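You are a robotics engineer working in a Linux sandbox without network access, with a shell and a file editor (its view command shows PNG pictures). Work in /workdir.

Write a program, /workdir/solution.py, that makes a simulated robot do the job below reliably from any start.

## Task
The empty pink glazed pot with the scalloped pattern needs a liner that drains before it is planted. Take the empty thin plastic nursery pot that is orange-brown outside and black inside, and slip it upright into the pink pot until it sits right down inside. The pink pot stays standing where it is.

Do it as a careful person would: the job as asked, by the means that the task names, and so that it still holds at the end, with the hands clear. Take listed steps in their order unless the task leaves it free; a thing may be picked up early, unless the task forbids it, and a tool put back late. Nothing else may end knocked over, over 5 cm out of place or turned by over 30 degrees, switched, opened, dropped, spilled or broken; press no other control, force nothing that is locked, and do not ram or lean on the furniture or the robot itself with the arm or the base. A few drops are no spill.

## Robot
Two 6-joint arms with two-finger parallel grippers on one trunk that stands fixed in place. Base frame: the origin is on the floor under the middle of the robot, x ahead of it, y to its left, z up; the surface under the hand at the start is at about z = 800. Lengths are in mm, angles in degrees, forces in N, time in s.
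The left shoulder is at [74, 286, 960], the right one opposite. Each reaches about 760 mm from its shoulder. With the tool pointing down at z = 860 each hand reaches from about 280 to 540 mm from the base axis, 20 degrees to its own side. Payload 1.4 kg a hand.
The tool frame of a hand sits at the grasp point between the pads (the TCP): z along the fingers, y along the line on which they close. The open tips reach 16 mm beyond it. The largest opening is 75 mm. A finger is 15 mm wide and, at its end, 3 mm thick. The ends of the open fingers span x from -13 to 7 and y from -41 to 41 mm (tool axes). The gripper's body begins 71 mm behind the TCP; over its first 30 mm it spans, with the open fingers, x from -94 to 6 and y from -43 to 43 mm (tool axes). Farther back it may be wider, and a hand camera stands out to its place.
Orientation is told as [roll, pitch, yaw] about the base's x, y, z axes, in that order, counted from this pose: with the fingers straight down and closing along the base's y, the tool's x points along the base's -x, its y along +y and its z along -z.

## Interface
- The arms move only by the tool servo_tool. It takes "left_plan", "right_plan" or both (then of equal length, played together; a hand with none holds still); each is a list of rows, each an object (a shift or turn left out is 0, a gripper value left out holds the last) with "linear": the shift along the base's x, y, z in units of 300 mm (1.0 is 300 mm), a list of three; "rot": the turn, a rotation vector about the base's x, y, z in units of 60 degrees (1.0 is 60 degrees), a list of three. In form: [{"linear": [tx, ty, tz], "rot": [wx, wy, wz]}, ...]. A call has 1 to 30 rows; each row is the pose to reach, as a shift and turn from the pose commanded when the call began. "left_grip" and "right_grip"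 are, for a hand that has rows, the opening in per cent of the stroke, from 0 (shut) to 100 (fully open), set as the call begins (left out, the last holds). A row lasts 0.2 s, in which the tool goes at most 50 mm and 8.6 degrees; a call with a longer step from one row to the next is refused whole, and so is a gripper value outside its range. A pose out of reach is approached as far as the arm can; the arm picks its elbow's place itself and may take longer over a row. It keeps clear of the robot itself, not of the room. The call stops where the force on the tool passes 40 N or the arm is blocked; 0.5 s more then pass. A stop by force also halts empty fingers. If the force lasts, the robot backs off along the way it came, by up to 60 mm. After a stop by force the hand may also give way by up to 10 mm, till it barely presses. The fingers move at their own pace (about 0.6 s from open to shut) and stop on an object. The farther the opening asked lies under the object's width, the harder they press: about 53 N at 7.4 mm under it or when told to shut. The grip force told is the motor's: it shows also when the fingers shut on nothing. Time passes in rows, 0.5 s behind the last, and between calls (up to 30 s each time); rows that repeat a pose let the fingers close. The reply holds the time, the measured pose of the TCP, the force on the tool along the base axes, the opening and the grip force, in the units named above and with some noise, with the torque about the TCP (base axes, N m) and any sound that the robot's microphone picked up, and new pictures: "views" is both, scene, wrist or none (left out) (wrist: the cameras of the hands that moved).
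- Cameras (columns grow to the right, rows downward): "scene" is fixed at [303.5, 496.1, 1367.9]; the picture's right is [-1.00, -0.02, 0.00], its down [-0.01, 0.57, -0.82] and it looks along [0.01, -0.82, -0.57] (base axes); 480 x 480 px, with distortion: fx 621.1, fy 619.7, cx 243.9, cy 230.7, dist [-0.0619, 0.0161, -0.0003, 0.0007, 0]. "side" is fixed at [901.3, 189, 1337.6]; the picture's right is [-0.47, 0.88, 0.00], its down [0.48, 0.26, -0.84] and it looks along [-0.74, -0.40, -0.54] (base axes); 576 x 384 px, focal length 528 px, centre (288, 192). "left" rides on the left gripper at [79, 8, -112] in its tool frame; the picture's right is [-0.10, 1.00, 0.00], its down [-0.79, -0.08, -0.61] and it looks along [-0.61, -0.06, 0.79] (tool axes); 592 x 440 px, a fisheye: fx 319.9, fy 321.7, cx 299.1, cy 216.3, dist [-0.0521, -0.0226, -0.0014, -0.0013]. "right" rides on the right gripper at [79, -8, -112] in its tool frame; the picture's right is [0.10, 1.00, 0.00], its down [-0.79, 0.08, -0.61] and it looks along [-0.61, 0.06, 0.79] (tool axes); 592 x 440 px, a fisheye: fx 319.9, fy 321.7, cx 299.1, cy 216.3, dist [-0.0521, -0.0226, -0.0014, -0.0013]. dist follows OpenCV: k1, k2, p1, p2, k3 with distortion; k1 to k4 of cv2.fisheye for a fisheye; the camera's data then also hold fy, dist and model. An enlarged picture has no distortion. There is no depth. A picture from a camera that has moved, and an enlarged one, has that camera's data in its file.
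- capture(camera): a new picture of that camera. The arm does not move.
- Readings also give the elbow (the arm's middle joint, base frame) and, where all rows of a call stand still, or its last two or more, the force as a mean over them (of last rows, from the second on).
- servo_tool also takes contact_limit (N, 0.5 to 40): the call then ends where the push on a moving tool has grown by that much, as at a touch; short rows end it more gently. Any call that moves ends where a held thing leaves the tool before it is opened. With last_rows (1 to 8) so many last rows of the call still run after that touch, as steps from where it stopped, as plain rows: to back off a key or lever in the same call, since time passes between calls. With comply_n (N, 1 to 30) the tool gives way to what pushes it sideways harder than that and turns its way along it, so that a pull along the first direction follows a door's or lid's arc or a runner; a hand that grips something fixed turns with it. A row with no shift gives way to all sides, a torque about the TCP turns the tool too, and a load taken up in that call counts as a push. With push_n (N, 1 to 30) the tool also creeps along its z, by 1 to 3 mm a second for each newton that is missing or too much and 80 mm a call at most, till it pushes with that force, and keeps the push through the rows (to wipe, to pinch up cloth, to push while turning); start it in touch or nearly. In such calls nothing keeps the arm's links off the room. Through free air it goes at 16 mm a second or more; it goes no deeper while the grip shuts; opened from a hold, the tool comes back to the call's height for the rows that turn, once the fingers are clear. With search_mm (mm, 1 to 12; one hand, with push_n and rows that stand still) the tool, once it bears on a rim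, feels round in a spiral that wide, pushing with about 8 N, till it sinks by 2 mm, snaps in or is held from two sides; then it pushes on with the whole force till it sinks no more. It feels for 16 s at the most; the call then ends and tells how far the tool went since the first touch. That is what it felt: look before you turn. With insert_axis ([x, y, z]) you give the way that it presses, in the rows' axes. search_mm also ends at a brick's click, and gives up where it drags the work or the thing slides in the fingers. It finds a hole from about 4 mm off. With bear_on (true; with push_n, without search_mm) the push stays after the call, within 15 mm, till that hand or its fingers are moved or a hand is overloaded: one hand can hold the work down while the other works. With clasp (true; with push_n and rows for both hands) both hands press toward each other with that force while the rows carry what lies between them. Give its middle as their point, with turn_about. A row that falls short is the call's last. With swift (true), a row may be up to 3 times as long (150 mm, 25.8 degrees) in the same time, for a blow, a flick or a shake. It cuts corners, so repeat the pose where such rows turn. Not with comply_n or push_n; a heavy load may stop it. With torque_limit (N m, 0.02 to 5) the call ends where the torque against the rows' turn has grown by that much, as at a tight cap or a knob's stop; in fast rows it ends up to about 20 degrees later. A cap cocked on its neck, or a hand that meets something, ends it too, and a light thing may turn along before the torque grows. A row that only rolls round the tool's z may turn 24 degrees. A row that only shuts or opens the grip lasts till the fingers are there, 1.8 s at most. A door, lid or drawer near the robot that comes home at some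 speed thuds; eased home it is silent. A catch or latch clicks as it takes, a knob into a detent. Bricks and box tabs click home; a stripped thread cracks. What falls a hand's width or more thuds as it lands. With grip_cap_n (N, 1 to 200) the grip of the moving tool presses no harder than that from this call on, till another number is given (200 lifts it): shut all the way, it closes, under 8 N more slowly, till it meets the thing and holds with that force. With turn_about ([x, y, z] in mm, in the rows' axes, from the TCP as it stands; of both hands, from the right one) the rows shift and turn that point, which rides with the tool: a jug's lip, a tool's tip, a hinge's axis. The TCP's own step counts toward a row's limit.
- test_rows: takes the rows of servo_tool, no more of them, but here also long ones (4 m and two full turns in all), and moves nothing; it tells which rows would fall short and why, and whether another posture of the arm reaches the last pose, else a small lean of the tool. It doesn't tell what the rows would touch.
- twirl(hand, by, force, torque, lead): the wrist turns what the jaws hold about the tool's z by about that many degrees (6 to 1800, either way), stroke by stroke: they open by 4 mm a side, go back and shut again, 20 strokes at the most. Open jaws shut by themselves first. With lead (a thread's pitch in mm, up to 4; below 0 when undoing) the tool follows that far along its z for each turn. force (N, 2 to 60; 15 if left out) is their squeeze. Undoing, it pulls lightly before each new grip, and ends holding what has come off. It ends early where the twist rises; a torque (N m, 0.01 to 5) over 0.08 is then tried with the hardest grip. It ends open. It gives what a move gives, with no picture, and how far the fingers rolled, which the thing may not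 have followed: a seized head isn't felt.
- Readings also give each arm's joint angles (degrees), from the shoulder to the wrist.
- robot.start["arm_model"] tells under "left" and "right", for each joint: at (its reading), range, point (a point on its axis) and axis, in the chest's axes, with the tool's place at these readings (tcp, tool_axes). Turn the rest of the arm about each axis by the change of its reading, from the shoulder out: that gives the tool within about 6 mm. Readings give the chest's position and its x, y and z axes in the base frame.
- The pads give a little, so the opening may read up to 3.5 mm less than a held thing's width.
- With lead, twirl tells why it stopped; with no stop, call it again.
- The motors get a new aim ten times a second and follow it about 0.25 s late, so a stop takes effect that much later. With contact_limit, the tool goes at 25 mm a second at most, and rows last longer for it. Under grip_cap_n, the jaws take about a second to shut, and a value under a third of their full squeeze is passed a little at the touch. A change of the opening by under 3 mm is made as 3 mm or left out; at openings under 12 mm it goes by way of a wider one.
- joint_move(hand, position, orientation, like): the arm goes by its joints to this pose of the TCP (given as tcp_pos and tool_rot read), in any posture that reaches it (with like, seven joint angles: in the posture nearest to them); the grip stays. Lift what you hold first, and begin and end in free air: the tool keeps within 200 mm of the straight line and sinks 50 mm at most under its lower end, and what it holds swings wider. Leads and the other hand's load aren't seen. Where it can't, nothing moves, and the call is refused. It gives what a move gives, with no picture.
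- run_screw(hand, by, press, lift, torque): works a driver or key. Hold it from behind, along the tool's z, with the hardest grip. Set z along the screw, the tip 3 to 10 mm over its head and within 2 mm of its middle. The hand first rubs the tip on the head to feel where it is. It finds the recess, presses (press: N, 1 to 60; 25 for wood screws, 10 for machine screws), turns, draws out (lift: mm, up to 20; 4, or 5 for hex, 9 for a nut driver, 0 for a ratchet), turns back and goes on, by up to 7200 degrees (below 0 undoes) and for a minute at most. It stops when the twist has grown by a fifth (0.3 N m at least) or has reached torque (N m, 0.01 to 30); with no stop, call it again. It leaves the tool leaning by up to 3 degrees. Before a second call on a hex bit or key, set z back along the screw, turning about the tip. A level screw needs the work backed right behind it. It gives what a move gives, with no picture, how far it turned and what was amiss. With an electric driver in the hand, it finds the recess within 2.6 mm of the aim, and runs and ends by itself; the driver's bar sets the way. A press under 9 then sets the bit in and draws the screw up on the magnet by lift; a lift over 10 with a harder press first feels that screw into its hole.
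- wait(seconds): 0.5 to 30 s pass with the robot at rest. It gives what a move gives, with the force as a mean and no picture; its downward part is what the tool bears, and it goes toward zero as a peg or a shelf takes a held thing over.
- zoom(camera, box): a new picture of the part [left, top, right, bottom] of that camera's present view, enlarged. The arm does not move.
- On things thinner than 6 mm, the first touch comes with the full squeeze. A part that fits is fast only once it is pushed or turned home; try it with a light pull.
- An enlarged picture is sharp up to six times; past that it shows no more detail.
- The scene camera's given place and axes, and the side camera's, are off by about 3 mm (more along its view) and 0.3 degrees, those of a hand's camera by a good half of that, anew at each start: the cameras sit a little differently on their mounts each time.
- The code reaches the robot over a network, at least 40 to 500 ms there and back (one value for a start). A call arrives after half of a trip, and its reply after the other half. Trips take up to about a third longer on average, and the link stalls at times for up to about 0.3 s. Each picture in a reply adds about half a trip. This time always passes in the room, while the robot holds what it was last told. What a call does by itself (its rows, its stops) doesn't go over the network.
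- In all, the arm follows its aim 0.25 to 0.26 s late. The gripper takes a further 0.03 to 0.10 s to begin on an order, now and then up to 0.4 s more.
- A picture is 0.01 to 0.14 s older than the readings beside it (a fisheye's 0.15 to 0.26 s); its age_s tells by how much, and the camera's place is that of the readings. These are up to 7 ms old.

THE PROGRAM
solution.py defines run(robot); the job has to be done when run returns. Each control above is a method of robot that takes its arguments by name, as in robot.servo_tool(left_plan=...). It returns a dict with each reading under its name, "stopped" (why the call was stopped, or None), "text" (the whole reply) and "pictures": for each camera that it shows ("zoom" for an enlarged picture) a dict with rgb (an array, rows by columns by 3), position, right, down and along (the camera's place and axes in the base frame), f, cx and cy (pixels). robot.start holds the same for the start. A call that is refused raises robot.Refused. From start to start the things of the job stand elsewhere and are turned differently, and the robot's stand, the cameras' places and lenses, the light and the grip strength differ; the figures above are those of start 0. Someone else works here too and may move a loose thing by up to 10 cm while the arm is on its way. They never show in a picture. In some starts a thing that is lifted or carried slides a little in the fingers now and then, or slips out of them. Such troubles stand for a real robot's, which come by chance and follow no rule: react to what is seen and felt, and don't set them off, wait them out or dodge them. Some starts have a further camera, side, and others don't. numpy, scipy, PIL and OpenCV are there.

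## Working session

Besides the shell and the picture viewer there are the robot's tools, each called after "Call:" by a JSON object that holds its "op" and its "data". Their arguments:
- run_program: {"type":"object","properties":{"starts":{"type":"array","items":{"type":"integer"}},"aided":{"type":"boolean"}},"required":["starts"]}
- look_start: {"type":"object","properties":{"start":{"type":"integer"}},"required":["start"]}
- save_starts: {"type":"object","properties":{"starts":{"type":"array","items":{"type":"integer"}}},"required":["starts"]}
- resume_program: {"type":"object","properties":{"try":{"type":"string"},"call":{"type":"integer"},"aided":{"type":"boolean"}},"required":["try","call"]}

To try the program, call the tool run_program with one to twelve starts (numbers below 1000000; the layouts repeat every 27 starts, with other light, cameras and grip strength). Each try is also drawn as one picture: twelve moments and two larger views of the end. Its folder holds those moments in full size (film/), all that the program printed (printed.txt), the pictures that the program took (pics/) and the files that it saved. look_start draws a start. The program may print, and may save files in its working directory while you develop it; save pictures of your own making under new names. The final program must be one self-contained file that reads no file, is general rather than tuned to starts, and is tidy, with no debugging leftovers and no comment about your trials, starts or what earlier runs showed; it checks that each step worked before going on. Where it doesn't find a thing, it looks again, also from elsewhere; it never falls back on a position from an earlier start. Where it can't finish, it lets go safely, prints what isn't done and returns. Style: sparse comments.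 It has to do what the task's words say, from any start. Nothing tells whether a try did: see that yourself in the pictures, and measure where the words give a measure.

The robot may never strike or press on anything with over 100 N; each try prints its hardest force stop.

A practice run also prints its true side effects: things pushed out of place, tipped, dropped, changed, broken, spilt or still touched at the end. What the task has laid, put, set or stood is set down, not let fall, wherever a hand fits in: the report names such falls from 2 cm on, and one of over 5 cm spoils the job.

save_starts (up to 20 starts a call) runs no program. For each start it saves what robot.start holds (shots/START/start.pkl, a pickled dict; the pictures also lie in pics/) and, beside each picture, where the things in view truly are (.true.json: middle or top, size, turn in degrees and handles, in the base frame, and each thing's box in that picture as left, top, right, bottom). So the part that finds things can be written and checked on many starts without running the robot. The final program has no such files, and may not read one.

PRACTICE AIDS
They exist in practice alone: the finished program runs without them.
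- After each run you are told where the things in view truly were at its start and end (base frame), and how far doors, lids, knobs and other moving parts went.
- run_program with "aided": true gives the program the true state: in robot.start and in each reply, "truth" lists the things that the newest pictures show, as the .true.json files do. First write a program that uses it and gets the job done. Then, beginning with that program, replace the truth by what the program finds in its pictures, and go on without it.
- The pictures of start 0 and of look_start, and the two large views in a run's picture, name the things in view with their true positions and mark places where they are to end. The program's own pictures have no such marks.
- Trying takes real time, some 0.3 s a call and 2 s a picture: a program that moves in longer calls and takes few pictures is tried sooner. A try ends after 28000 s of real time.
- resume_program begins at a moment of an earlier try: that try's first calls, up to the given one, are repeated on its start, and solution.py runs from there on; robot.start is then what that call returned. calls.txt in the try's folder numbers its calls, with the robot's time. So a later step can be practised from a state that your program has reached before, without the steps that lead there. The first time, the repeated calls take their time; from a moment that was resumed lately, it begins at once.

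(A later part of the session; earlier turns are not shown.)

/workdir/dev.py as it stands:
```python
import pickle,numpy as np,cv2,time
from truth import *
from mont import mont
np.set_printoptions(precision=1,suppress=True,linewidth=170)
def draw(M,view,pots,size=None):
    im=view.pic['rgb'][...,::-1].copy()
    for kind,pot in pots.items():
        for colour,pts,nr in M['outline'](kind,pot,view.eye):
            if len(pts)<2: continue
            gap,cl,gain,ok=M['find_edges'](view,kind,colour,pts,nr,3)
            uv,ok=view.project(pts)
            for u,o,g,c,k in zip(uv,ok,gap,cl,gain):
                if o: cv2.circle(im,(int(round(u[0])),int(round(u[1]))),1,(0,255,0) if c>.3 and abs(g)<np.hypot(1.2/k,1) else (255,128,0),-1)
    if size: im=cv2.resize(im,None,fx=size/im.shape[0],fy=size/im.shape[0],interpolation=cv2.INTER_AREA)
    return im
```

Call:
{"op": "run_program", "data": {"starts": [31013,42014,53015,64016,75017,86018,97019,108020,219021,330022,441023,552024]}}

```text
start 31013: the program ran to its end; ended at 74 s after 59 calls; force stops 0; side effects: none; picture: runs/012_start31013/film.png
truly, at the start (base frame, mm): brown nursery pot middle [358.0, -166.0, 859.0], turned -112.0 degrees; pink pot top [405.0, -5.0, 808.0], turned -11.0 degrees; glazed pot middle [405.0, -5.0, 858.0], turned -11.0 degrees; tool drawer middle [416.0, 50.0, 705.0], slid to 0.0 (shut 0.0, open 320.0); cocoon plant leaf middle [528.0, -28.0, 805.0], turned 40.0 degrees; shrivelled leaf middle [543.0, -182.0, 803.0], turned -55.0 degrees; cream glazed pot middle [575.0, -335.0, 858.0], turned -90.0 degrees; cocoon plant leaf middle [583.0, 41.0, 805.0], turned -70.0 degrees; cocoon plant leaf middle [572.0, -103.0, 805.0], turned -140.0 degrees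; cloth drawer middle [417.0, -483.0, 705.0], slid to 0.0 (shut 0.0, open 320.0); pebble cup middle [575.0, -495.0, 838.0], turned -90.0 degrees; sprung prong of the tweezer spoon middle [565.0, 261.0, 805.0], turned to -0.0 degrees (shut 0.0, open 15.0)
truly, at the end (base frame, mm): brown nursery pot middle [405.0, -4.0, 867.0], turned -100.0 degrees; pink pot top [405.0, -5.0, 808.0], turned -11.0 degrees; glazed pot middle [405.0, -5.0, 858.0], turned -11.0 degrees; cocoon plant leaf middle [528.0, -28.0, 805.0], turned 40.0 degrees; cocoon plant leaf middle [583.0, 41.0, 805.0], turned -70.0 degrees; tool drawer middle [416.0, 50.0, 705.0], slid to 0.0 (shut 0.0, open 320.0); cocoon plant leaf middle [572.0, -103.0, 805.0], turned -140.0 degrees; shrivelled leaf middle [543.0, -182.0, 803.0], turned -55.0 degrees; lid middle [600.0, 605.0, 894.0], turned -90.0 degrees; label drawer middle [417.0, 588.0, 705.0], slid to 0.0 (shut 0.0, open 320.0); tweezer spoon middle [581.0, 285.0, 805.0], turned 70.0 degrees; sprung prong of the tweezer spoon middle [565.0, 261.0, 805.0], turned to -0.0 degrees (shut 0.0, open 15.0); fertiliser jar middle [600.0, 605.0, 849.0], turned -90.0 degrees; fertiliser saucer middle [625.0, 440.0, 809.0], turned -90.0 degrees; cream glazed pot middle [575.0, -335.0, 858.0], turned -90.0 degrees
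truly, parts that move: tool drawer slides from 0 (shut) to 320 (open) mm: 0 at the start, 0 to 0 on the way, 0 at the end; cloth drawer slides from 0 (shut) to 320 (open) mm: 0 at the start, 0 to 0 on the way, 0 at the end; sprung prong of the tweezer spoon turns from 0 (shut) to 15 (open) degrees: -0 at the start, -0 to -0 on the way, -0 at the end; label drawer slides from 0 (shut) to 320 (open) mm: 0 at the start, 0 to 0 on the way, 0 at the end; kitchen scale tare button slides from 0 (shut) to 2 (open) mm: -0 at the start, -0 to -0 on the way, -0 at the end
Done: the nursery pot sits in the pink pot.

start 42014: the program ran to its end; ended at 67 s after 69 calls; force stops 0; side effects: none; picture: runs/012_start42014/film.png
truly, at the start (base frame, mm): brown nursery pot middle [379.0, -129.0, 859.0], turned -129.0 degrees; pink pot top [424.0, 52.0, 808.0], turned 93.0 degrees; glazed pot middle [424.0, 52.0, 858.0], turned 93.0 degrees; tool drawer middle [466.0, 50.0, 705.0], slid to 0.0 (shut 0.0, open 320.0); shrivelled leaf middle [593.0, -182.0, 803.0], turned -55.0 degrees; cocoon plant leaf middle [578.0, -28.0, 805.0], turned 40.0 degrees; cocoon plant leaf middle [622.0, -103.0, 805.0], turned -140.0 degrees; cream glazed pot middle [625.0, -335.0, 858.0], turned -90.0 degrees; cocoon plant leaf middle [633.0, 41.0, 805.0], turned -70.0 degrees; sprung prong of the tweezer spoon middle [615.0, 261.0, 805.0], turned to -0.0 degrees (shut 0.0, open 15.0)
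truly, at the end (base frame, mm): brown nursery pot middle [426.0, 53.0, 867.0], turned -111.0 degrees; glazed pot middle [424.0, 52.0, 858.0], turned 93.0 degrees; cocoon plant leaf middle [578.0, -28.0, 805.0], turned 40.0 degrees; cocoon plant leaf middle [633.0, 41.0, 805.0], turned -70.0 degrees; tool drawer middle [466.0, 50.0, 705.0], slid to 0.0 (shut 0.0, open 320.0); sprung prong of the tweezer spoon middle [615.0, 261.0, 805.0], turned to -0.0 degrees (shut 0.0, open 15.0); tweezer spoon middle [631.0, 285.0, 805.0], turned 70.0 degrees; cocoon plant leaf middle [622.0, -103.0, 805.0], turned -140.0 degrees; cloth drawer middle [467.0, -483.0, 705.0], slid to 0.0 (shut 0.0, open 320.0); cream glazed pot middle [625.0, -335.0, 858.0], turned -90.0 degrees; pebble cup middle [625.0, -495.0, 838.0], turned -90.0 degrees; shrivelled leaf middle [593.0, -182.0, 803.0], turned -55.0 degrees
truly, parts that move: tool drawer slides from 0 (shut) to 320 (open) mm: 0 at the start, 0 to 0 on the way, 0 at the end; sprung prong of the tweezer spoon turns from 0 (shut) to 15 (open) degrees: -0 at the start, -0 to -0 on the way, -0 at the end; cloth drawer slides from 0 (shut) to 320 (open) mm: 0 at the start, 0 to 0 on the way, 0 at the end
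Done: the nursery pot sits in the pink pot.

start 53015: the program ran to its end; ended at 76 s after 65 calls; force stops 0; side effects: none; picture: runs/012_start53015/film.png
truly, at the start (base frame, mm): brown nursery pot middle [454.0, -15.0, 859.0], turned -37.0 degrees; pink pot top [460.0, 179.0, 808.0], turned -156.0 degrees; glazed pot middle [460.0, 179.0, 858.0], turned -156.0 degrees; tool drawer middle [466.0, 100.0, 705.0], slid to 0.0 (shut 0.0, open 320.0); cloth drawer middle [467.0, -433.0, 705.0], slid to 0.0 (shut 0.0, open 320.0); cocoon plant leaf middle [578.0, 22.0, 805.0], turned 40.0 degrees; pebble cup middle [625.0, -445.0, 838.0], turned -90.0 degrees; cocoon plant leaf middle [633.0, 91.0, 805.0], turned -70.0 degrees; cream glazed pot middle [625.0, -285.0, 858.0], turned -90.0 degrees; cocoon plant leaf middle [622.0, -53.0, 805.0], turned -140.0 degrees; tweezer spoon middle [631.0, 335.0, 805.0], turned 70.0 degrees
truly, at the end (base frame, mm): brown nursery pot middle [460.0, 180.0, 867.0], turned -20.0 degrees; glazed pot middle [460.0, 179.0, 858.0], turned -156.0 degrees; cocoon plant leaf middle [578.0, 22.0, 805.0], turned 40.0 degrees; cocoon plant leaf middle [633.0, 91.0, 805.0], turned -70.0 degrees; tool drawer middle [466.0, 100.0, 705.0], slid to 0.0 (shut 0.0, open 320.0); sprung prong of the tweezer spoon middle [615.0, 311.0, 805.0], turned to -0.0 degrees (shut 0.0, open 15.0); cocoon plant leaf middle [622.0, -53.0, 805.0], turned -140.0 degrees; pebble cup middle [625.0, -445.0, 838.0], turned -90.0 degrees; cloth drawer middle [467.0, -433.0, 705.0], slid to 0.0 (shut 0.0, open 320.0); tweezer spoon middle [631.0, 335.0, 805.0], turned 70.0 degrees; cream glazed pot middle [625.0, -285.0, 858.0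], turned -90.0 degrees; shrivelled leaf middle [593.0, -132.0, 803.0], turned -55.0 degrees; pot saucer middle [625.0, -660.0, 810.0], turned -90.0 degrees
truly, parts that move: tool drawer slides from 0 (shut) to 320 (open) mm: 0 at the start, 0 to 0 on the way, 0 at the end; cloth drawer slides from 0 (shut) to 320 (open) mm: 0 at the start, 0 to 0 on the way, 0 at the end; sprung prong of the tweezer spoon turns from 0 (shut) to 15 (open) degrees: -0 at the start, -0 to -0 on the way, -0 at the end
Done: the nursery pot sits in the pink pot.

start 64016: the program ran to its end; ended at 68 s after 70 calls; force stops 0; side effects: none; picture: runs/012_start64016/film.png
truly, at the start (base frame, mm): brown nursery pot middle [484.0, -127.0, 859.0], turned -159.0 degrees; pink pot top [418.0, 128.0, 808.0], turned -133.0 degrees; glazed pot middle [418.0, 128.0, 858.0], turned -133.0 degrees; tool drawer middle [516.0, 100.0, 705.0], slid to 0.0 (shut 0.0, open 320.0); cloth drawer middle [517.0, -433.0, 705.0], slid to 0.0 (shut 0.0, open 320.0); cocoon plant leaf middle [628.0, 22.0, 805.0], turned 40.0 degrees
truly, at the end (base frame, mm): brown nursery pot middle [419.0, 128.0, 867.0], turned -144.0 degrees; pink pot top [418.0, 128.0, 808.0], turned -133.0 degrees; glazed pot middle [418.0, 128.0, 858.0], turned -133.0 degrees; tool drawer middle [516.0, 100.0, 705.0], slid to 0.0 (shut 0.0, open 320.0); cocoon plant leaf middle [628.0, 22.0, 805.0], turned 40.0 degrees; sprung prong of the tweezer spoon middle [665.0, 311.0, 805.0], turned to -0.0 degrees (shut 0.0, open 15.0); cocoon plant leaf middle [683.0, 91.0, 805.0], turned -70.0 degrees; cloth drawer middle [517.0, -433.0, 705.0], slid to 0.0 (shut 0.0, open 320.0); tweezer spoon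 middle [681.0, 335.0, 805.0], turned 70.0 degrees; pebble cup middle [675.0, -445.0, 838.0], turned -90.0 degrees; cocoon plant leaf middle [672.0, -53.0, 805.0], turned -140.0 degrees; cream glazed pot middle [675.0, -285.0, 858.0], turned -90.0 degrees; shrivelled leaf middle [643.0, -132.0, 803.0], turned -55.0 degrees
truly, parts that move: tool drawer slides from 0 (shut) to 320 (open) mm: 0 at the start, 0 to 0 on the way, 0 at the end; cloth drawer slides from 0 (shut) to 320 (open) mm: 0 at the start, 0 to 0 on the way, 0 at the end; sprung prong of the tweezer spoon turns from 0 (shut) to 15 (open) degrees: -0 at the start, -0 to -0 on the way, -0 at the end
Done: the nursery pot sits in the pink pot.

start 75017: the program ran to its end; ended at 57 s after 70 calls; force stops 0; side effects: none; picture: runs/012_start75017/film.png
truly, at the start (base frame, mm): brown nursery pot middle [467.0, -186.0, 859.0], turned -22.0 degrees; pink pot top [460.0, 102.0, 808.0], turned 76.0 degrees; glazed pot middle [460.0, 102.0, 858.0], turned 76.0 degrees; tool drawer middle [466.0, 50.0, 705.0], slid to 0.0 (shut 0.0, open 320.0); cloth drawer middle [467.0, -483.0, 705.0], slid to 0.0 (shut 0.0, open 320.0); cocoon plant leaf middle [578.0, -28.0, 805.0], turned 40.0 degrees; cocoon plant leaf middle [633.0, 41.0, 805.0], turned -70.0 degrees; pebble cup middle [625.0, -495.0, 838.0], turned -90.0 degrees; cocoon plant leaf middle [622.0, -103.0, 805.0], turned -140.0 degrees; sprung prong of the tweezer spoon middle [615.0, 261.0, 805.0], turned to -0.0 degrees (shut 0.0, open 15.0)
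truly, at the end (base frame, mm): brown nursery pot middle [462.0, 102.0, 867.0], turned 10.0 degrees; pink pot top [460.0, 102.0, 808.0], turned 76.0 degrees; glazed pot middle [460.0, 102.0, 858.0], turned 76.0 degrees; cocoon plant leaf middle [578.0, -28.0, 805.0], turned 40.0 degrees; cocoon plant leaf middle [633.0, 41.0, 805.0], turned -70.0 degrees; cocoon plant leaf middle [622.0, -103.0, 805.0], turned -140.0 degrees; tool drawer middle [466.0, 50.0, 705.0], slid to 0.0 (shut 0.0, open 320.0); sprung prong of the tweezer spoon middle [615.0, 261.0, 805.0], turned to -0.0 degrees (shut 0.0, open 15.0); shrivelled leaf middle [593.0, -182.0, 803.0], turned -55.0 degrees; tweezer spoon middle [631.0, 285.0, 805.0], turned 70.0 degrees; lid middle [650.0, 605.0, 894.0], turned -90.0 degrees; fertiliser jar middle [650.0, 605.0, 849.0], turned -90.0 degrees; fertiliser saucer middle [675.0, 440.0, 809.0], turned -90.0 degrees; cream glazed pot middle [625.0, -335.0, 858.0], turned -90.0 degrees; kitchen scale tare button middle [559.0, 740.0, 819.0], slid to -0.0 (shut 0.0, open 2.0)
truly, parts that move: tool drawer slides from 0 (shut) to 320 (open) mm: 0 at the start, 0 to 0 on the way, 0 at the end; cloth drawer slides from 0 (shut) to 320 (open) mm: 0 at the start, 0 to 0 on the way, 0 at the end; sprung prong of the tweezer spoon turns from 0 (shut) to 15 (open) degrees: -0 at the start, -0 to -0 on the way, -0 at the end; label drawer slides from 0 (shut) to 320 (open) mm: 0 at the start, 0 to 0 on the way, 0 at the end; kitchen scale tare button slides from 0 (shut) to 2 (open) mm: -0 at the start, -0 to -0 on the way, -0 at the end
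Done: the nursery pot sits in the pink pot.

start 86018: the program ran to its end; ended at 88 s after 104 calls; force stops 0; side effects: none; picture: runs/012_start86018/film.png
truly, at the start (base frame, mm): brown nursery pot middle [366.0, -20.0, 859.0], turned 42.0 degrees; glazed pot middle [385.0, 155.0, 858.0], turned 108.0 degrees; tool drawer middle [466.0, 100.0, 705.0], slid to 0.0 (shut 0.0, open 320.0); shrivelled leaf middle [593.0, -132.0, 803.0], turned -55.0 degrees; cocoon plant leaf middle [578.0, 22.0, 805.0], turned 40.0 degrees; cocoon plant leaf middle [622.0, -53.0, 805.0], turned -140.0 degrees; cream glazed pot middle [625.0, -285.0, 858.0], turned -90.0 degrees; cocoon plant leaf middle [633.0, 91.0, 805.0], turned -70.0 degrees; sprung prong of the tweezer spoon middle [615.0, 311.0, 805.0], turned to -0.0 degrees (shut 0.0, open 15.0); tweezer spoon middle [631.0, 335.0, 805.0], turned 70.0 degrees
truly, at the end (base frame, mm): brown nursery pot middle [386.0, 156.0, 867.0], turned 81.0 degrees; pink pot top [385.0, 155.0, 808.0], turned 108.0 degrees; glazed pot middle [385.0, 155.0, 858.0], turned 108.0 degrees; sprung prong of the tweezer spoon middle [615.0, 311.0, 805.0], turned to -0.0 degrees (shut 0.0, open 15.0); tool drawer middle [466.0, 100.0, 705.0], slid to 0.0 (shut 0.0, open 320.0); cocoon plant leaf middle [578.0, 22.0, 805.0], turned 40.0 degrees; cocoon plant leaf middle [633.0, 91.0, 805.0], turned -70.0 degrees; pebble cup middle [625.0, -445.0, 838.0], turned -90.0 degrees; tweezer spoon middle [631.0, 335.0, 805.0], turned 70.0 degrees; cloth drawer middle [467.0, -433.0, 705.0], slid to 0.0 (shut 0.0, open 320.0); cream glazed pot middle [625.0, -285.0, 858.0], turned -90.0 degrees; cocoon plant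 leaf middle [622.0, -53.0, 805.0], turned -140.0 degrees; pot saucer middle [625.0, -660.0, 810.0], turned -90.0 degrees
truly, parts that move: tool drawer slides from 0 (shut) to 320 (open) mm: 0 at the start, 0 to 0 on the way, 0 at the end; sprung prong of the tweezer spoon turns from 0 (shut) to 15 (open) degrees: -0 at the start, -0 to -0 on the way, -0 at the end; cloth drawer slides from 0 (shut) to 320 (open) mm: 0 at the start, 0 to 0 on the way, 0 at the end; label drawer slides from 0 (shut) to 320 (open) mm: 0 at the start, 0 to 0 on the way, 0 at the end
Starting afresh: the left arm was stopped: stopped in row 5 (left hand): the held thing left the tool; the commanded pose is now the measured one
Done: the nursery pot sits in the pink pot.

start 97019: the program ran to its end; ended at 53 s after 65 calls; force stops 0; side effects: none; picture: runs/012_start97019/film.png
truly, at the start (base frame, mm): brown nursery pot middle [454.0, -67.0, 859.0], turned -53.0 degrees; glazed pot middle [460.0, 212.0, 858.0], turned -106.0 degrees; tool drawer middle [516.0, 100.0, 705.0], slid to 0.0 (shut 0.0, open 320.0); shrivelled leaf middle [643.0, -132.0, 803.0], turned -55.0 degrees; cocoon plant leaf middle [628.0, 22.0, 805.0], turned 40.0 degrees; cream glazed pot middle [675.0, -285.0, 858.0], turned -90.0 degrees; cocoon plant leaf middle [672.0, -53.0, 805.0], turned -140.0 degrees; cocoon plant leaf middle [683.0, 91.0, 805.0], turned -70.0 degrees
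truly, at the end (base frame, mm): brown nursery pot middle [460.0, 212.0, 867.0], turned -26.0 degrees; glazed pot middle [460.0, 212.0, 858.0], turned -106.0 degrees; sprung prong of the tweezer spoon middle [665.0, 311.0, 805.0], turned to -0.0 degrees (shut 0.0, open 15.0); tweezer spoon middle [681.0, 335.0, 805.0], turned 70.0 degrees; tool drawer middle [516.0, 100.0, 705.0], slid to 0.0 (shut 0.0, open 320.0); cocoon plant leaf middle [683.0, 91.0, 805.0], turned -70.0 degrees; cocoon plant leaf middle [628.0, 22.0, 805.0], turned 40.0 degrees; cloth drawer middle [517.0, -433.0, 705.0], slid to 0.0 (shut 0.0, open 320.0); pebble cup middle [675.0, -445.0, 838.0], turned -90.0 degrees; cream glazed pot middle [675.0, -285.0, 858.0], turned -90.0 degrees; fertiliser saucer middle [725.0, 490.0, 809.0], turned -90.0 degrees; cocoon plant leaf middle [672.0, -53.0, 805.0], turned -140.0 degrees
truly, parts that move: tool drawer slides from 0 (shut) to 320 (open) mm: 0 at the start, 0 to 0 on the way, 0 at the end; cloth drawer slides from 0 (shut) to 320 (open) mm: 0 at the start, 0 to 0 on the way, 0 at the end; sprung prong of the tweezer spoon turns from 0 (shut) to 15 (open) degrees: -0 at the start, -0 to -0 on the way, -0 at the end; label drawer slides from 0 (shut) to 320 (open) mm: 0 at the start, 0 to 0 on the way, 0 at the end
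Done: the nursery pot sits in the pink pot.

start 108020: the program ran to its end; ended at 96 s after 115 calls; force stops 0; side effects: none; picture: runs/012_start108020/film.png
truly, at the start (base frame, mm): brown nursery pot middle [393.0, -76.0, 859.0], turned 90.0 degrees; pink pot top [511.0, 217.0, 808.0], turned 158.0 degrees; glazed pot middle [511.0, 217.0, 858.0], turned 158.0 degrees; shrivelled leaf middle [593.0, -82.0, 803.0], turned -55.0 degrees; tool drawer middle [466.0, 150.0, 705.0], slid to 0.0 (shut 0.0, open 320.0); cocoon plant leaf middle [578.0, 72.0, 805.0], turned 40.0 degrees; cream glazed pot middle [625.0, -235.0, 858.0], turned -90.0 degrees; cocoon plant leaf middle [622.0, -3.0, 805.0], turned -140.0 degrees; cocoon plant leaf middle [633.0, 141.0, 805.0], turned -70.0 degrees; cloth drawer middle [467.0, -383.0, 705.0], slid to 0.0 (shut 0.0, open 320.0); sprung prong of the tweezer spoon middle [615.0, 361.0, 805.0], turned to -0.0 degrees (shut 0.0, open 15.0); pebble cup middle [625.0, -395.0, 838.0], turned -90.0 degrees
truly, at the end (base frame, mm): brown nursery pot middle [510.0, 217.0, 867.0], turned 128.0 degrees; pink pot top [511.0, 217.0, 808.0], turned 158.0 degrees; glazed pot middle [511.0, 217.0, 858.0], turned 158.0 degrees; cocoon plant leaf middle [578.0, 72.0, 805.0], turned 40.0 degrees; cocoon plant leaf middle [633.0, 141.0, 805.0], turned -70.0 degrees; tool drawer middle [466.0, 150.0, 705.0], slid to 0.0 (shut 0.0, open 320.0); cocoon plant leaf middle [622.0, -3.0, 805.0], turned -140.0 degrees; sprung prong of the tweezer spoon middle [615.0, 361.0, 805.0], turned to -0.0 degrees (shut 0.0, open 15.0); shrivelled leaf middle [593.0, -82.0, 803.0], turned -55.0 degrees; tweezer spoon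 middle [631.0, 385.0, 805.0], turned 70.0 degrees; cloth drawer middle [467.0, -383.0, 705.0], slid to 0.0 (shut 0.0, open 320.0); pebble cup middle [625.0, -395.0, 838.0], turned -90.0 degrees; cream glazed pot middle [625.0, -235.0, 858.0], turned -90.0 degrees; pot saucer middle [625.0, -610.0, 810.0], turned -90.0 degrees
truly, parts that move: tool drawer slides from 0 (shut) to 320 (open) mm: 0 at the start, 0 to 0 on the way, 0 at the end; cloth drawer slides from 0 (shut) to 320 (open) mm: 0 at the start, 0 to 0 on the way, 0 at the end; sprung prong of the tweezer spoon turns from 0 (shut) to 15 (open) degrees: -0 at the start, -0 to -0 on the way, -0 at the end; label drawer slides from 0 (shut) to 320 (open) mm: 0 at the start, 0 to 0 on the way, 0 at the end; kitchen scale tare button slides from 0 (shut) to 2 (open) mm: -0 at the start, -0 to -0 on the way, -0 at the end
Starting afresh: the nursery pot has slid to the fingertips
Done: the nursery pot sits in the pink pot.

start 219021: the program ran to its end; ended at 47 s after 57 calls; force stops 0; side effects: none; picture: runs/012_start219021/film.png
truly, at the start (base frame, mm): brown nursery pot middle [457.0, -150.0, 859.0], turned -99.0 degrees; glazed pot middle [415.0, 15.0, 858.0], turned 12.0 degrees; shrivelled leaf middle [593.0, -182.0, 803.0], turned -55.0 degrees; tool drawer middle [466.0, 50.0, 705.0], slid to 0.0 (shut 0.0, open 320.0); cream glazed pot middle [625.0, -335.0, 858.0], turned -90.0 degrees; cocoon plant leaf middle [578.0, -28.0, 805.0], turned 40.0 degrees; cocoon plant leaf middle [622.0, -103.0, 805.0], turned -140.0 degrees; cloth drawer middle [467.0, -483.0, 705.0], slid to 0.0 (shut 0.0, open 320.0); cocoon plant leaf middle [633.0, 41.0, 805.0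], turned -70.0 degrees; pebble cup middle [625.0, -495.0, 838.0], turned -90.0 degrees; sprung prong of the tweezer spoon middle [615.0, 261.0, 805.0], turned to -0.0 degrees (shut 0.0, open 15.0)
truly, at the end (base frame, mm): brown nursery pot middle [415.0, 14.0, 867.0], turned -77.0 degrees; glazed pot middle [415.0, 15.0, 858.0], turned 12.0 degrees; cocoon plant leaf middle [578.0, -28.0, 805.0], turned 40.0 degrees; cocoon plant leaf middle [622.0, -103.0, 805.0], turned -140.0 degrees; shrivelled leaf middle [593.0, -182.0, 803.0], turned -55.0 degrees; cocoon plant leaf middle [633.0, 41.0, 805.0], turned -70.0 degrees; tool drawer middle [466.0, 50.0, 705.0], slid to 0.0 (shut 0.0, open 320.0); lid middle [650.0, 605.0, 894.0], turned -90.0 degrees; cream glazed pot middle [625.0, -335.0, 858.0], turned -90.0 degrees; sprung prong of the tweezer spoon middle [615.0, 261.0, 805.0], turned to -0.0 degrees (shut 0.0, open 15.0); tweezer spoon middle [631.0, 285.0, 805.0], turned 70.0 degrees; fertiliser jar middle [650.0, 605.0, 849.0], turned -90.0 degrees; fertiliser saucer middle [675.0, 440.0, 809.0], turned -90.0 degrees
truly, parts that move: tool drawer slides from 0 (shut) to 320 (open) mm: 0 at the start, 0 to 0 on the way, 0 at the end; cloth drawer slides from 0 (shut) to 320 (open) mm: 0 at the start, 0 to 0 on the way, 0 at the end; sprung prong of the tweezer spoon turns from 0 (shut) to 15 (open) degrees: -0 at the start, -0 to -0 on the way, -0 at the end; label drawer slides from 0 (shut) to 320 (open) mm: 0 at the start, 0 to 0 on the way, 0 at the end; kitchen scale tare button slides from 0 (shut) to 2 (open) mm: -0 at the start, -0 to -0 on the way, -0 at the end
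Done: the nursery pot sits in the pink pot.

start 330022: the program ran to its end; ended at 75 s after 73 calls; force stops 0; side effects: none; picture: runs/012_start330022/film.png
truly, at the start (base frame, mm): brown nursery pot middle [408.0, -42.0, 859.0], turned 91.0 degrees; pink pot top [488.0, 163.0, 808.0], turned -82.0 degrees; glazed pot middle [488.0, 163.0, 858.0], turned -82.0 degrees; tool drawer middle [416.0, 100.0, 705.0], slid to 0.0 (shut 0.0, open 320.0); shrivelled leaf middle [543.0, -132.0, 803.0], turned -55.0 degrees; cocoon plant leaf middle [528.0, 22.0, 805.0], turned 40.0 degrees; sprung prong of the tweezer spoon middle [565.0, 311.0, 805.0], turned to -0.0 degrees (shut 0.0, open 15.0); cocoon plant leaf middle [583.0, 91.0, 805.0], turned -70.0 degrees; cocoon plant leaf middle [572.0, -53.0, 805.0], turned -140.0 degrees; tweezer spoon middle [581.0, 335.0, 805.0], turned 70.0 degrees; cream glazed pot middle [575.0, -285.0, 858.0], turned -90.0 degrees
truly, at the end (base frame, mm): brown nursery pot middle [489.0, 164.0, 867.0], turned 123.0 degrees; pink pot top [488.0, 163.0, 808.0], turned -82.0 degrees; glazed pot middle [488.0, 163.0, 858.0], turned -82.0 degrees; sprung prong of the tweezer spoon middle [565.0, 311.0, 805.0], turned to -0.0 degrees (shut 0.0, open 15.0); tweezer spoon middle [581.0, 335.0, 805.0], turned 70.0 degrees; cocoon plant leaf middle [583.0, 91.0, 805.0], turned -70.0 degrees; cocoon plant leaf middle [528.0, 22.0, 805.0], turned 40.0 degrees; pebble cup middle [575.0, -445.0, 838.0], turned -90.0 degrees; tool drawer middle [416.0, 100.0, 705.0], slid to 0.0 (shut 0.0, open 320.0); cream glazed pot middle [575.0, -285.0, 858.0], turned -90.0 degrees; cloth drawer middle [417.0, -433.0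, 705.0], slid to 0.0 (shut 0.0, open 320.0); cocoon plant leaf middle [572.0, -53.0, 805.0], turned -140.0 degrees; fertiliser saucer middle [625.0, 490.0, 809.0], turned -90.0 degrees; pot saucer middle [575.0, -660.0, 810.0], turned -90.0 degrees; shrivelled leaf middle [543.0, -132.0, 803.0], turned -55.0 degrees; oval glass dish middle [828.0, 99.0, 826.0], turned -110.0 degrees
truly, parts that move: tool drawer slides from 0 (shut) to 320 (open) mm: 0 at the start, 0 to 0 on the way, 0 at the end; sprung prong of the tweezer spoon turns from 0 (shut) to 15 (open) degrees: -0 at the start, -0 to -0 on the way, -0 at the end; cloth drawer slides from 0 (shut) to 320 (open) mm: 0 at the start, 0 to 0 on the way, 0 at the end
Done: the nursery pot sits in the pink pot.

start 441023: the program ran to its end; ended at 70 s after 69 calls; force stops 0; side effects: none; picture: runs/012_start441023/film.png
truly, at the start (base frame, mm): brown nursery pot middle [320.0, -77.0, 859.0], turned -33.0 degrees; pink pot top [446.0, 144.0, 808.0], turned -5.0 degrees; glazed pot middle [446.0, 144.0, 858.0], turned -5.0 degrees; shrivelled leaf middle [543.0, -132.0, 803.0], turned -55.0 degrees; tool drawer middle [416.0, 100.0, 705.0], slid to 0.0 (shut 0.0, open 320.0); cocoon plant leaf middle [528.0, 22.0, 805.0], turned 40.0 degrees; cream glazed pot middle [575.0, -285.0, 858.0], turned -90.0 degrees; cocoon plant leaf middle [572.0, -53.0, 805.0], turned -140.0 degrees; cocoon plant leaf middle [583.0, 91.0, 805.0], turned -70.0 degrees; sprung prong of the tweezer spoon middle [565.0, 311.0, 805.0], turned to -0.0 degrees (shut 0.0, open 15.0); cloth drawer middle [417.0, -433.0, 705.0], slid to 0.0 (shut 0.0, open 320.0); pebble cup middle [575.0, -445.0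, 838.0], turned -90.0 degrees
truly, at the end (base frame, mm): brown nursery pot middle [446.0, 144.0, 867.0], turned -1.0 degrees; glazed pot middle [446.0, 144.0, 858.0], turned -5.0 degrees; sprung prong of the tweezer spoon middle [565.0, 311.0, 805.0], turned to -0.0 degrees (shut 0.0, open 15.0); cocoon plant leaf middle [583.0, 91.0, 805.0], turned -70.0 degrees; cocoon plant leaf middle [528.0, 22.0, 805.0], turned 40.0 degrees; tweezer spoon middle [581.0, 335.0, 805.0], turned 70.0 degrees; pebble cup middle [575.0, -445.0, 838.0], turned -90.0 degrees; tool drawer middle [416.0, 100.0, 705.0], slid to 0.0 (shut 0.0, open 320.0); cream glazed pot middle [575.0, -285.0, 858.0], turned -90.0 degrees; cloth drawer middle [417.0, -433.0, 705.0], slid to 0.0 (shut 0.0, open 320.0); cocoon plant leaf middle [572.0, -53.0, 805.0], turned -140.0 degrees; fertiliser saucer middle [625.0, 490.0, 809.0], turned -90.0 degrees; pot saucer middle [575.0, -660.0, 810.0], turned -90.0 degrees; shrivelled leaf middle [543.0, -132.0, 803.0], turned -55.0 degrees; moisture meter middle [675.0, -618.0, 813.0], turned -90.0 degrees
truly, parts that move: tool drawer slides from 0 (shut) to 320 (open) mm: 0 at the start, 0 to 0 on the way, 0 at the end; sprung prong of the tweezer spoon turns from 0 (shut) to 15 (open) degrees: -0 at the start, -0 to -0 on the way, -0 at the end; cloth drawer slides from 0 (shut) to 320 (open) mm: 0 at the start, 0 to 0 on the way, 0 at the end; dial turns from 0 (shut) to 355 (open) degrees: 0 at the start, 0 to 0 on the way, 0 at the end
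Done: the nursery pot sits in the pink pot.

start 552024: the program ran to its end; ended at 72 s after 67 calls; force stops 0; side effects: none; picture: runs/012_start552024/film.png
truly, at the start (base frame, mm): brown nursery pot middle [412.0, -76.0, 859.0], turned -85.0 degrees; pink pot top [529.0, 139.0, 808.0], turned 85.0 degrees; glazed pot middle [529.0, 139.0, 858.0], turned 85.0 degrees; cloth drawer middle [467.0, -433.0, 705.0], slid to 0.0 (shut 0.0, open 320.0); tool drawer middle [466.0, 100.0, 705.0], slid to 0.0 (shut 0.0, open 320.0); pebble cup middle [625.0, -445.0, 838.0], turned -90.0 degrees; cocoon plant leaf middle [578.0, 22.0, 805.0], turned 40.0 degrees; cream glazed pot middle [625.0, -285.0, 858.0], turned -90.0 degrees; cocoon plant leaf middle [633.0, 91.0, 805.0], turned -70.0 degrees
truly, at the end (base frame, mm): brown nursery pot middle [527.0, 139.0, 867.0], turned -58.0 degrees; glazed pot middle [529.0, 139.0, 858.0], turned 85.0 degrees; cocoon plant leaf middle [578.0, 22.0, 805.0], turned 40.0 degrees; cocoon plant leaf middle [633.0, 91.0, 805.0], turned -70.0 degrees; cocoon plant leaf middle [622.0, -53.0, 805.0], turned -140.0 degrees; tool drawer middle [466.0, 100.0, 705.0], slid to 0.0 (shut 0.0, open 320.0); sprung prong of the tweezer spoon middle [615.0, 311.0, 805.0], turned to -0.0 degrees (shut 0.0, open 15.0); shrivelled leaf middle [593.0, -132.0, 803.0], turned -55.0 degrees; pebble cup middle [625.0, -445.0, 838.0], turned -90.0 degrees; cloth drawer middle [467.0, -433.0, 705.0], slid to 0.0 (shut 0.0, open 320.0); tweezer spoon middle [631.0, 335.0, 805.0], turned 70.0 degrees; cream glazed pot middle [625.0, -285.0, 858.0], turned -90.0 degrees; pot saucer middle [625.0, -660.0, 810.0], turned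 -90.0 degrees; oval glass dish middle [878.0, 99.0, 826.0], turned -110.0 degrees
truly, parts that move: cloth drawer slides from 0 (shut) to 320 (open) mm: 0 at the start, 0 to 0 on the way, 0 at the end; tool drawer slides from 0 (shut) to 320 (open) mm: 0 at the start, 0 to 0 on the way, 0 at the end; sprung prong of the tweezer spoon turns from 0 (shut) to 15 (open) degrees: -0 at the start, -0 to -0 on the way, -0 at the end; dial turns from 0 (shut) to 355 (open) degrees: 0 at the start, 0 to 0 on the way, 0 at the end
Done: the nursery pot sits in the pink pot.
```

View /workdir/runs/012_start86018/film.png

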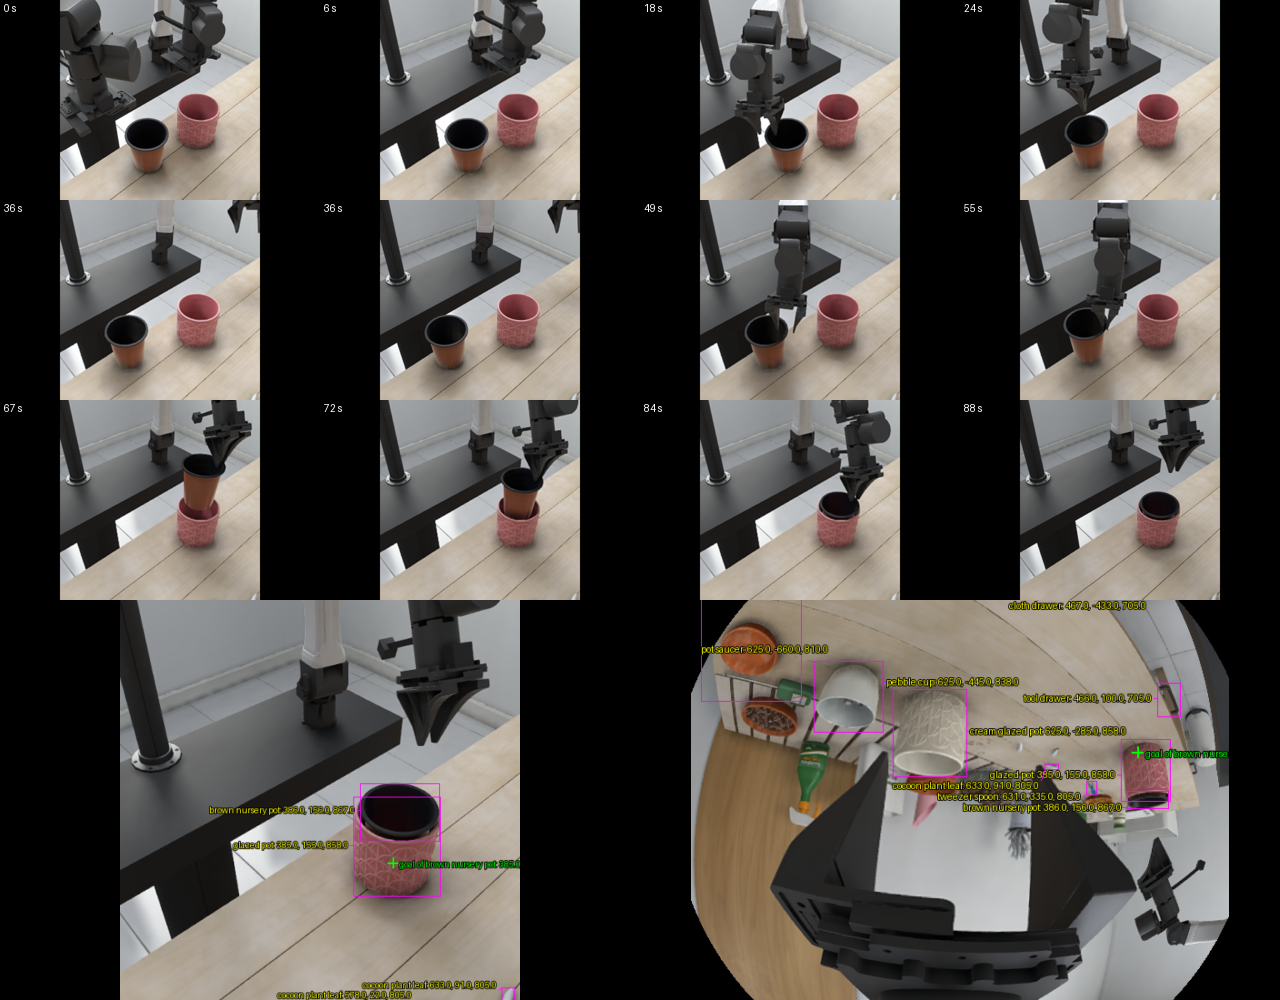

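```bash
cd /workdir && grep -l "left the tool" runs/*/printed.txt runs/*/dev.txt 2>/dev/null; grep -h INJ runs/00[89]*/dev.txt | head -40 | tr '\n' ';'; echo; cat t5.py
```

```text
runs/010_start123/printed.txt
runs/012_start86018/printed.txt
runs/010_start123/dev.txt
INJ noside pink 0;INJ shift pink [-66.3 -45.5   0. ];INJ noside pink 0;INJ shift pink [ 95.2 -10.3   0. ];INJ noside pink 2;INJ shift pink [26.6 21.3  0. ];INJ noside pink 0;INJ shift pink [46.  62.1  0. ];INJ noside pink 0;INJ shift pink [18.2 66.3  0. ];INJ noside liner 1;INJ shift liner [-52.7 -24.5   0. ];INJ noside pink 0;INJ shift pink [-68.8  -0.2   0. ];INJ noside liner 0;INJ shift liner [-58.   41.2   0. ];INJ drop 0;INJ drop 0 4;INJ drop 1;INJ drop 3 9;INJ drop 0;INJ drop 5 9;INJ drop 2;INJ drop 11 13;INJ drop 1;INJ drop 3 9;INJ drop 3;INJ drop 6 9;INJ drop 2;INJ drop 3 13;INJ drop 1;INJ drop 2 9;
# planner Monte Carlo: moved pots and lying liners
from dev import *
from clean import *
import sys
class R: pass
rng=np.random.default_rng(1)
mode=sys.argv[1]; res=[]
for n in range(int(sys.argv[2])):
    i=n%27; r=R();r.start=start(i);T={t['name']:t for t in things(i)}
    j=Job(r); L=np.array(T['brown nursery pot']['centre'],float);P=np.array(T['glazed pot']['centre'],float)
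    while 1:
        a=rng.uniform(0,6.283); d=np.array([np.cos(a),np.sin(a),0]); l,p=L.copy(),P.copy()
        if mode=='liner': l+=100*d
        if mode=='pink': p+=100*d
        if mode=='lie': l=L+rng.uniform(0,1)*(P-L)+rng.uniform(0,60)*d
        if norm((l-p)[:2])>(145 if mode=='lie' else 120) and min(l[0],p[0])>290: break
    j.eyes.pots={'pink':Pot(at_height(p,917),UP),'liner':Pot(at_height(l,919),UP)}
    h=0
    if mode=='lie':
        h=rng.uniform(-np.pi,np.pi);ax=np.array([np.cos(h)*.988,np.sin(h)*.988,.155]);j.eyes.pots['liner']=Pot(at_height(l,845)+ax*59.5,ax)
    j.home=l; t0=time.time()
    try:
        a,held,Q=j.choose_pinch(); c=j.insertion_cost(a,held,1)
        out=(a.name,'lean %.0f'%np.degrees(np.arctan2(-held.axis[0],-held.axis[2])),'ins %.0f'%c, np.degrees(posture(a.base,j.liner.top-Q@held.top,Q)[0]))
        if not np.isfinite(c):
            pl=j.resting_place(a,held,0)[1]; j.eyes.pots['liner']=Pot(at_height(pl,919),UP); j.home=pl
            a,held,Q=j.choose_pinch(); c2=j.insertion_cost(a,held,1); out+=('then',a.name,'%.0f'%c2)
            k='two' if np.isfinite(c2) else 'FAIL'
        else: k='one'
    except Stuck as e: out=(); k='STUCK'
    res.append(k)
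    if k in('FAIL','STUCK') or len(sys.argv)>3: print(k,l[:2],p[:2],'h %.0f'%np.degrees(h),*out,'%.1f'%(time.time()-t0))
print({k:res.count(k) for k in set(res)})
```

```bash
cd /workdir && python3 - <<'E'
import glob
from PIL import Image, ImageDraw
ds=sorted(glob.glob('runs/011_*')+glob.glob('runs/012_*'))
M=Image.new('RGB',(6*270,4*270))
for i,d in enumerate(ds):
    im=Image.open(sorted(glob.glob(d+'/film/*'))[-1]).convert('RGB').resize((270,270))
    ImageDraw.Draw(im).text((4,4),d.split('start')[1],fill=(255,255,0))
    M.paste(im,(i%6*270,i//6*270))
M.save('v/final_ends.png')
E
cmp solution.py runs/012_start86018/solution.py && cmp solution.py runs/011_start20001/solution.py && echo same; grep -c -i -E "truth|pickle|open\(|INJ" solution.py; cat runs/01[12]_*/printed.txt | sort | uniq -c
```

```text
same
0
     24 Done: the nursery pot sits in the pink pot.
      1 Starting afresh: the left arm was stopped: stopped in row 5 (left hand): the held thing left the tool; the commanded pose is now the measured one
      2 Starting afresh: the nursery pot has slid to the fingertips
```

View /workdir/v/final_ends.png

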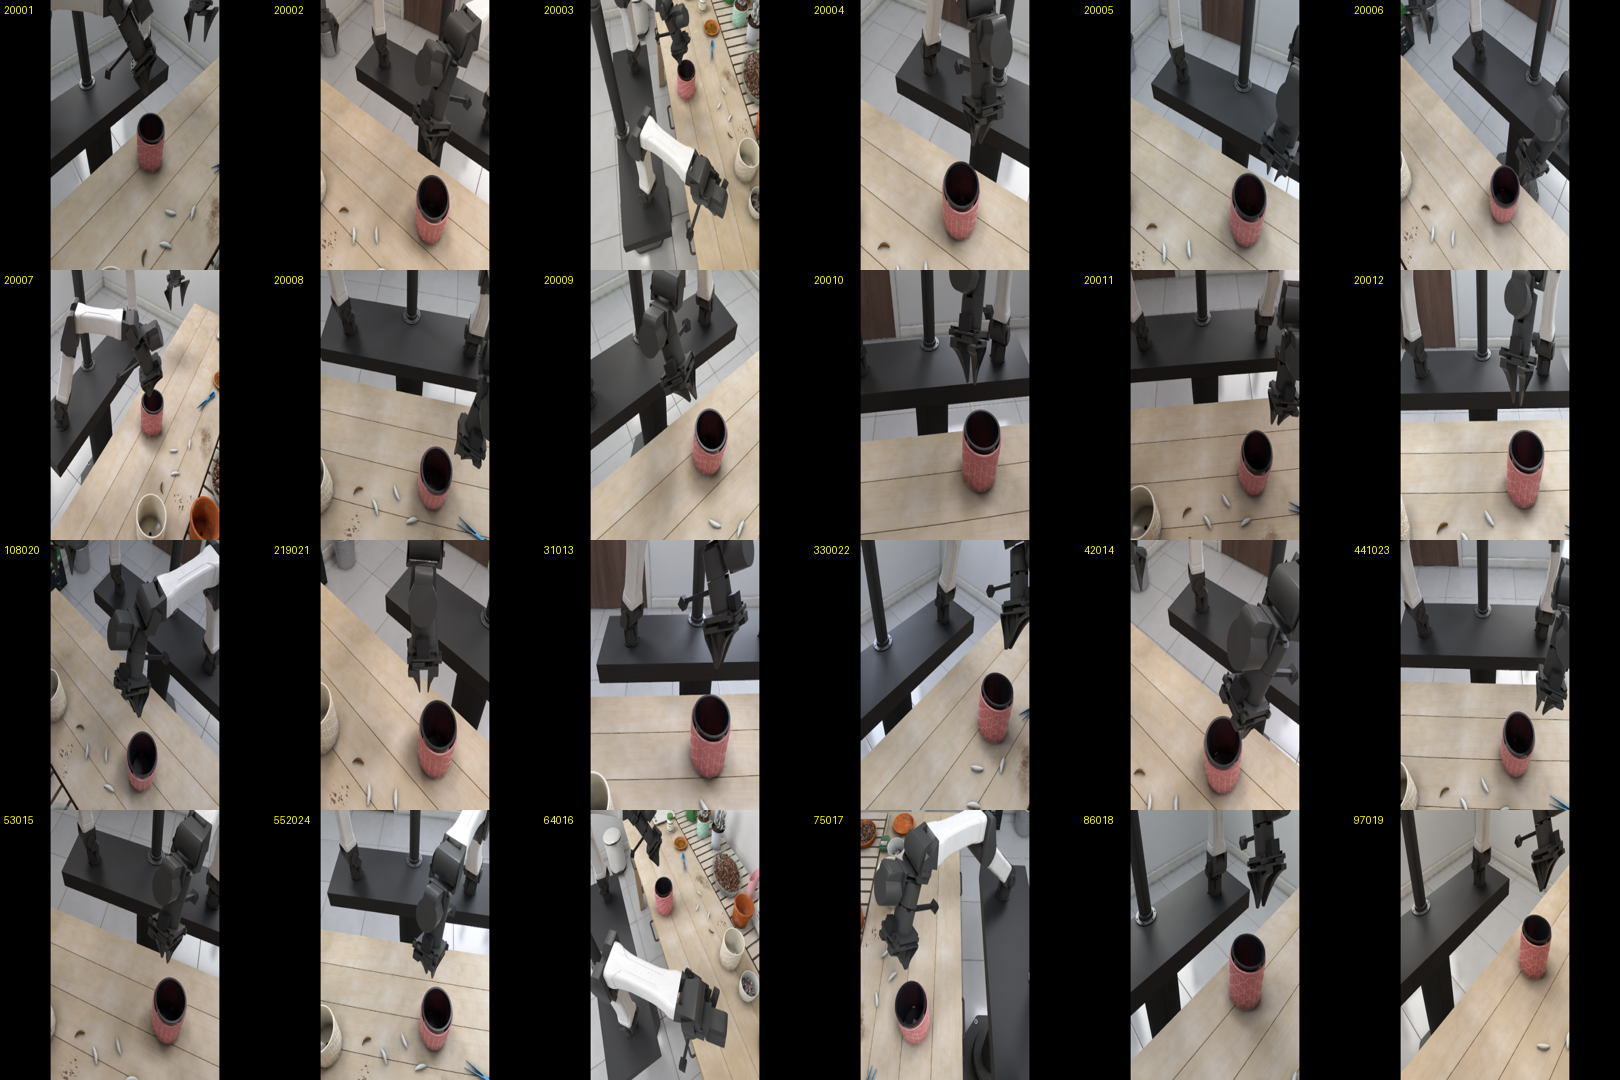

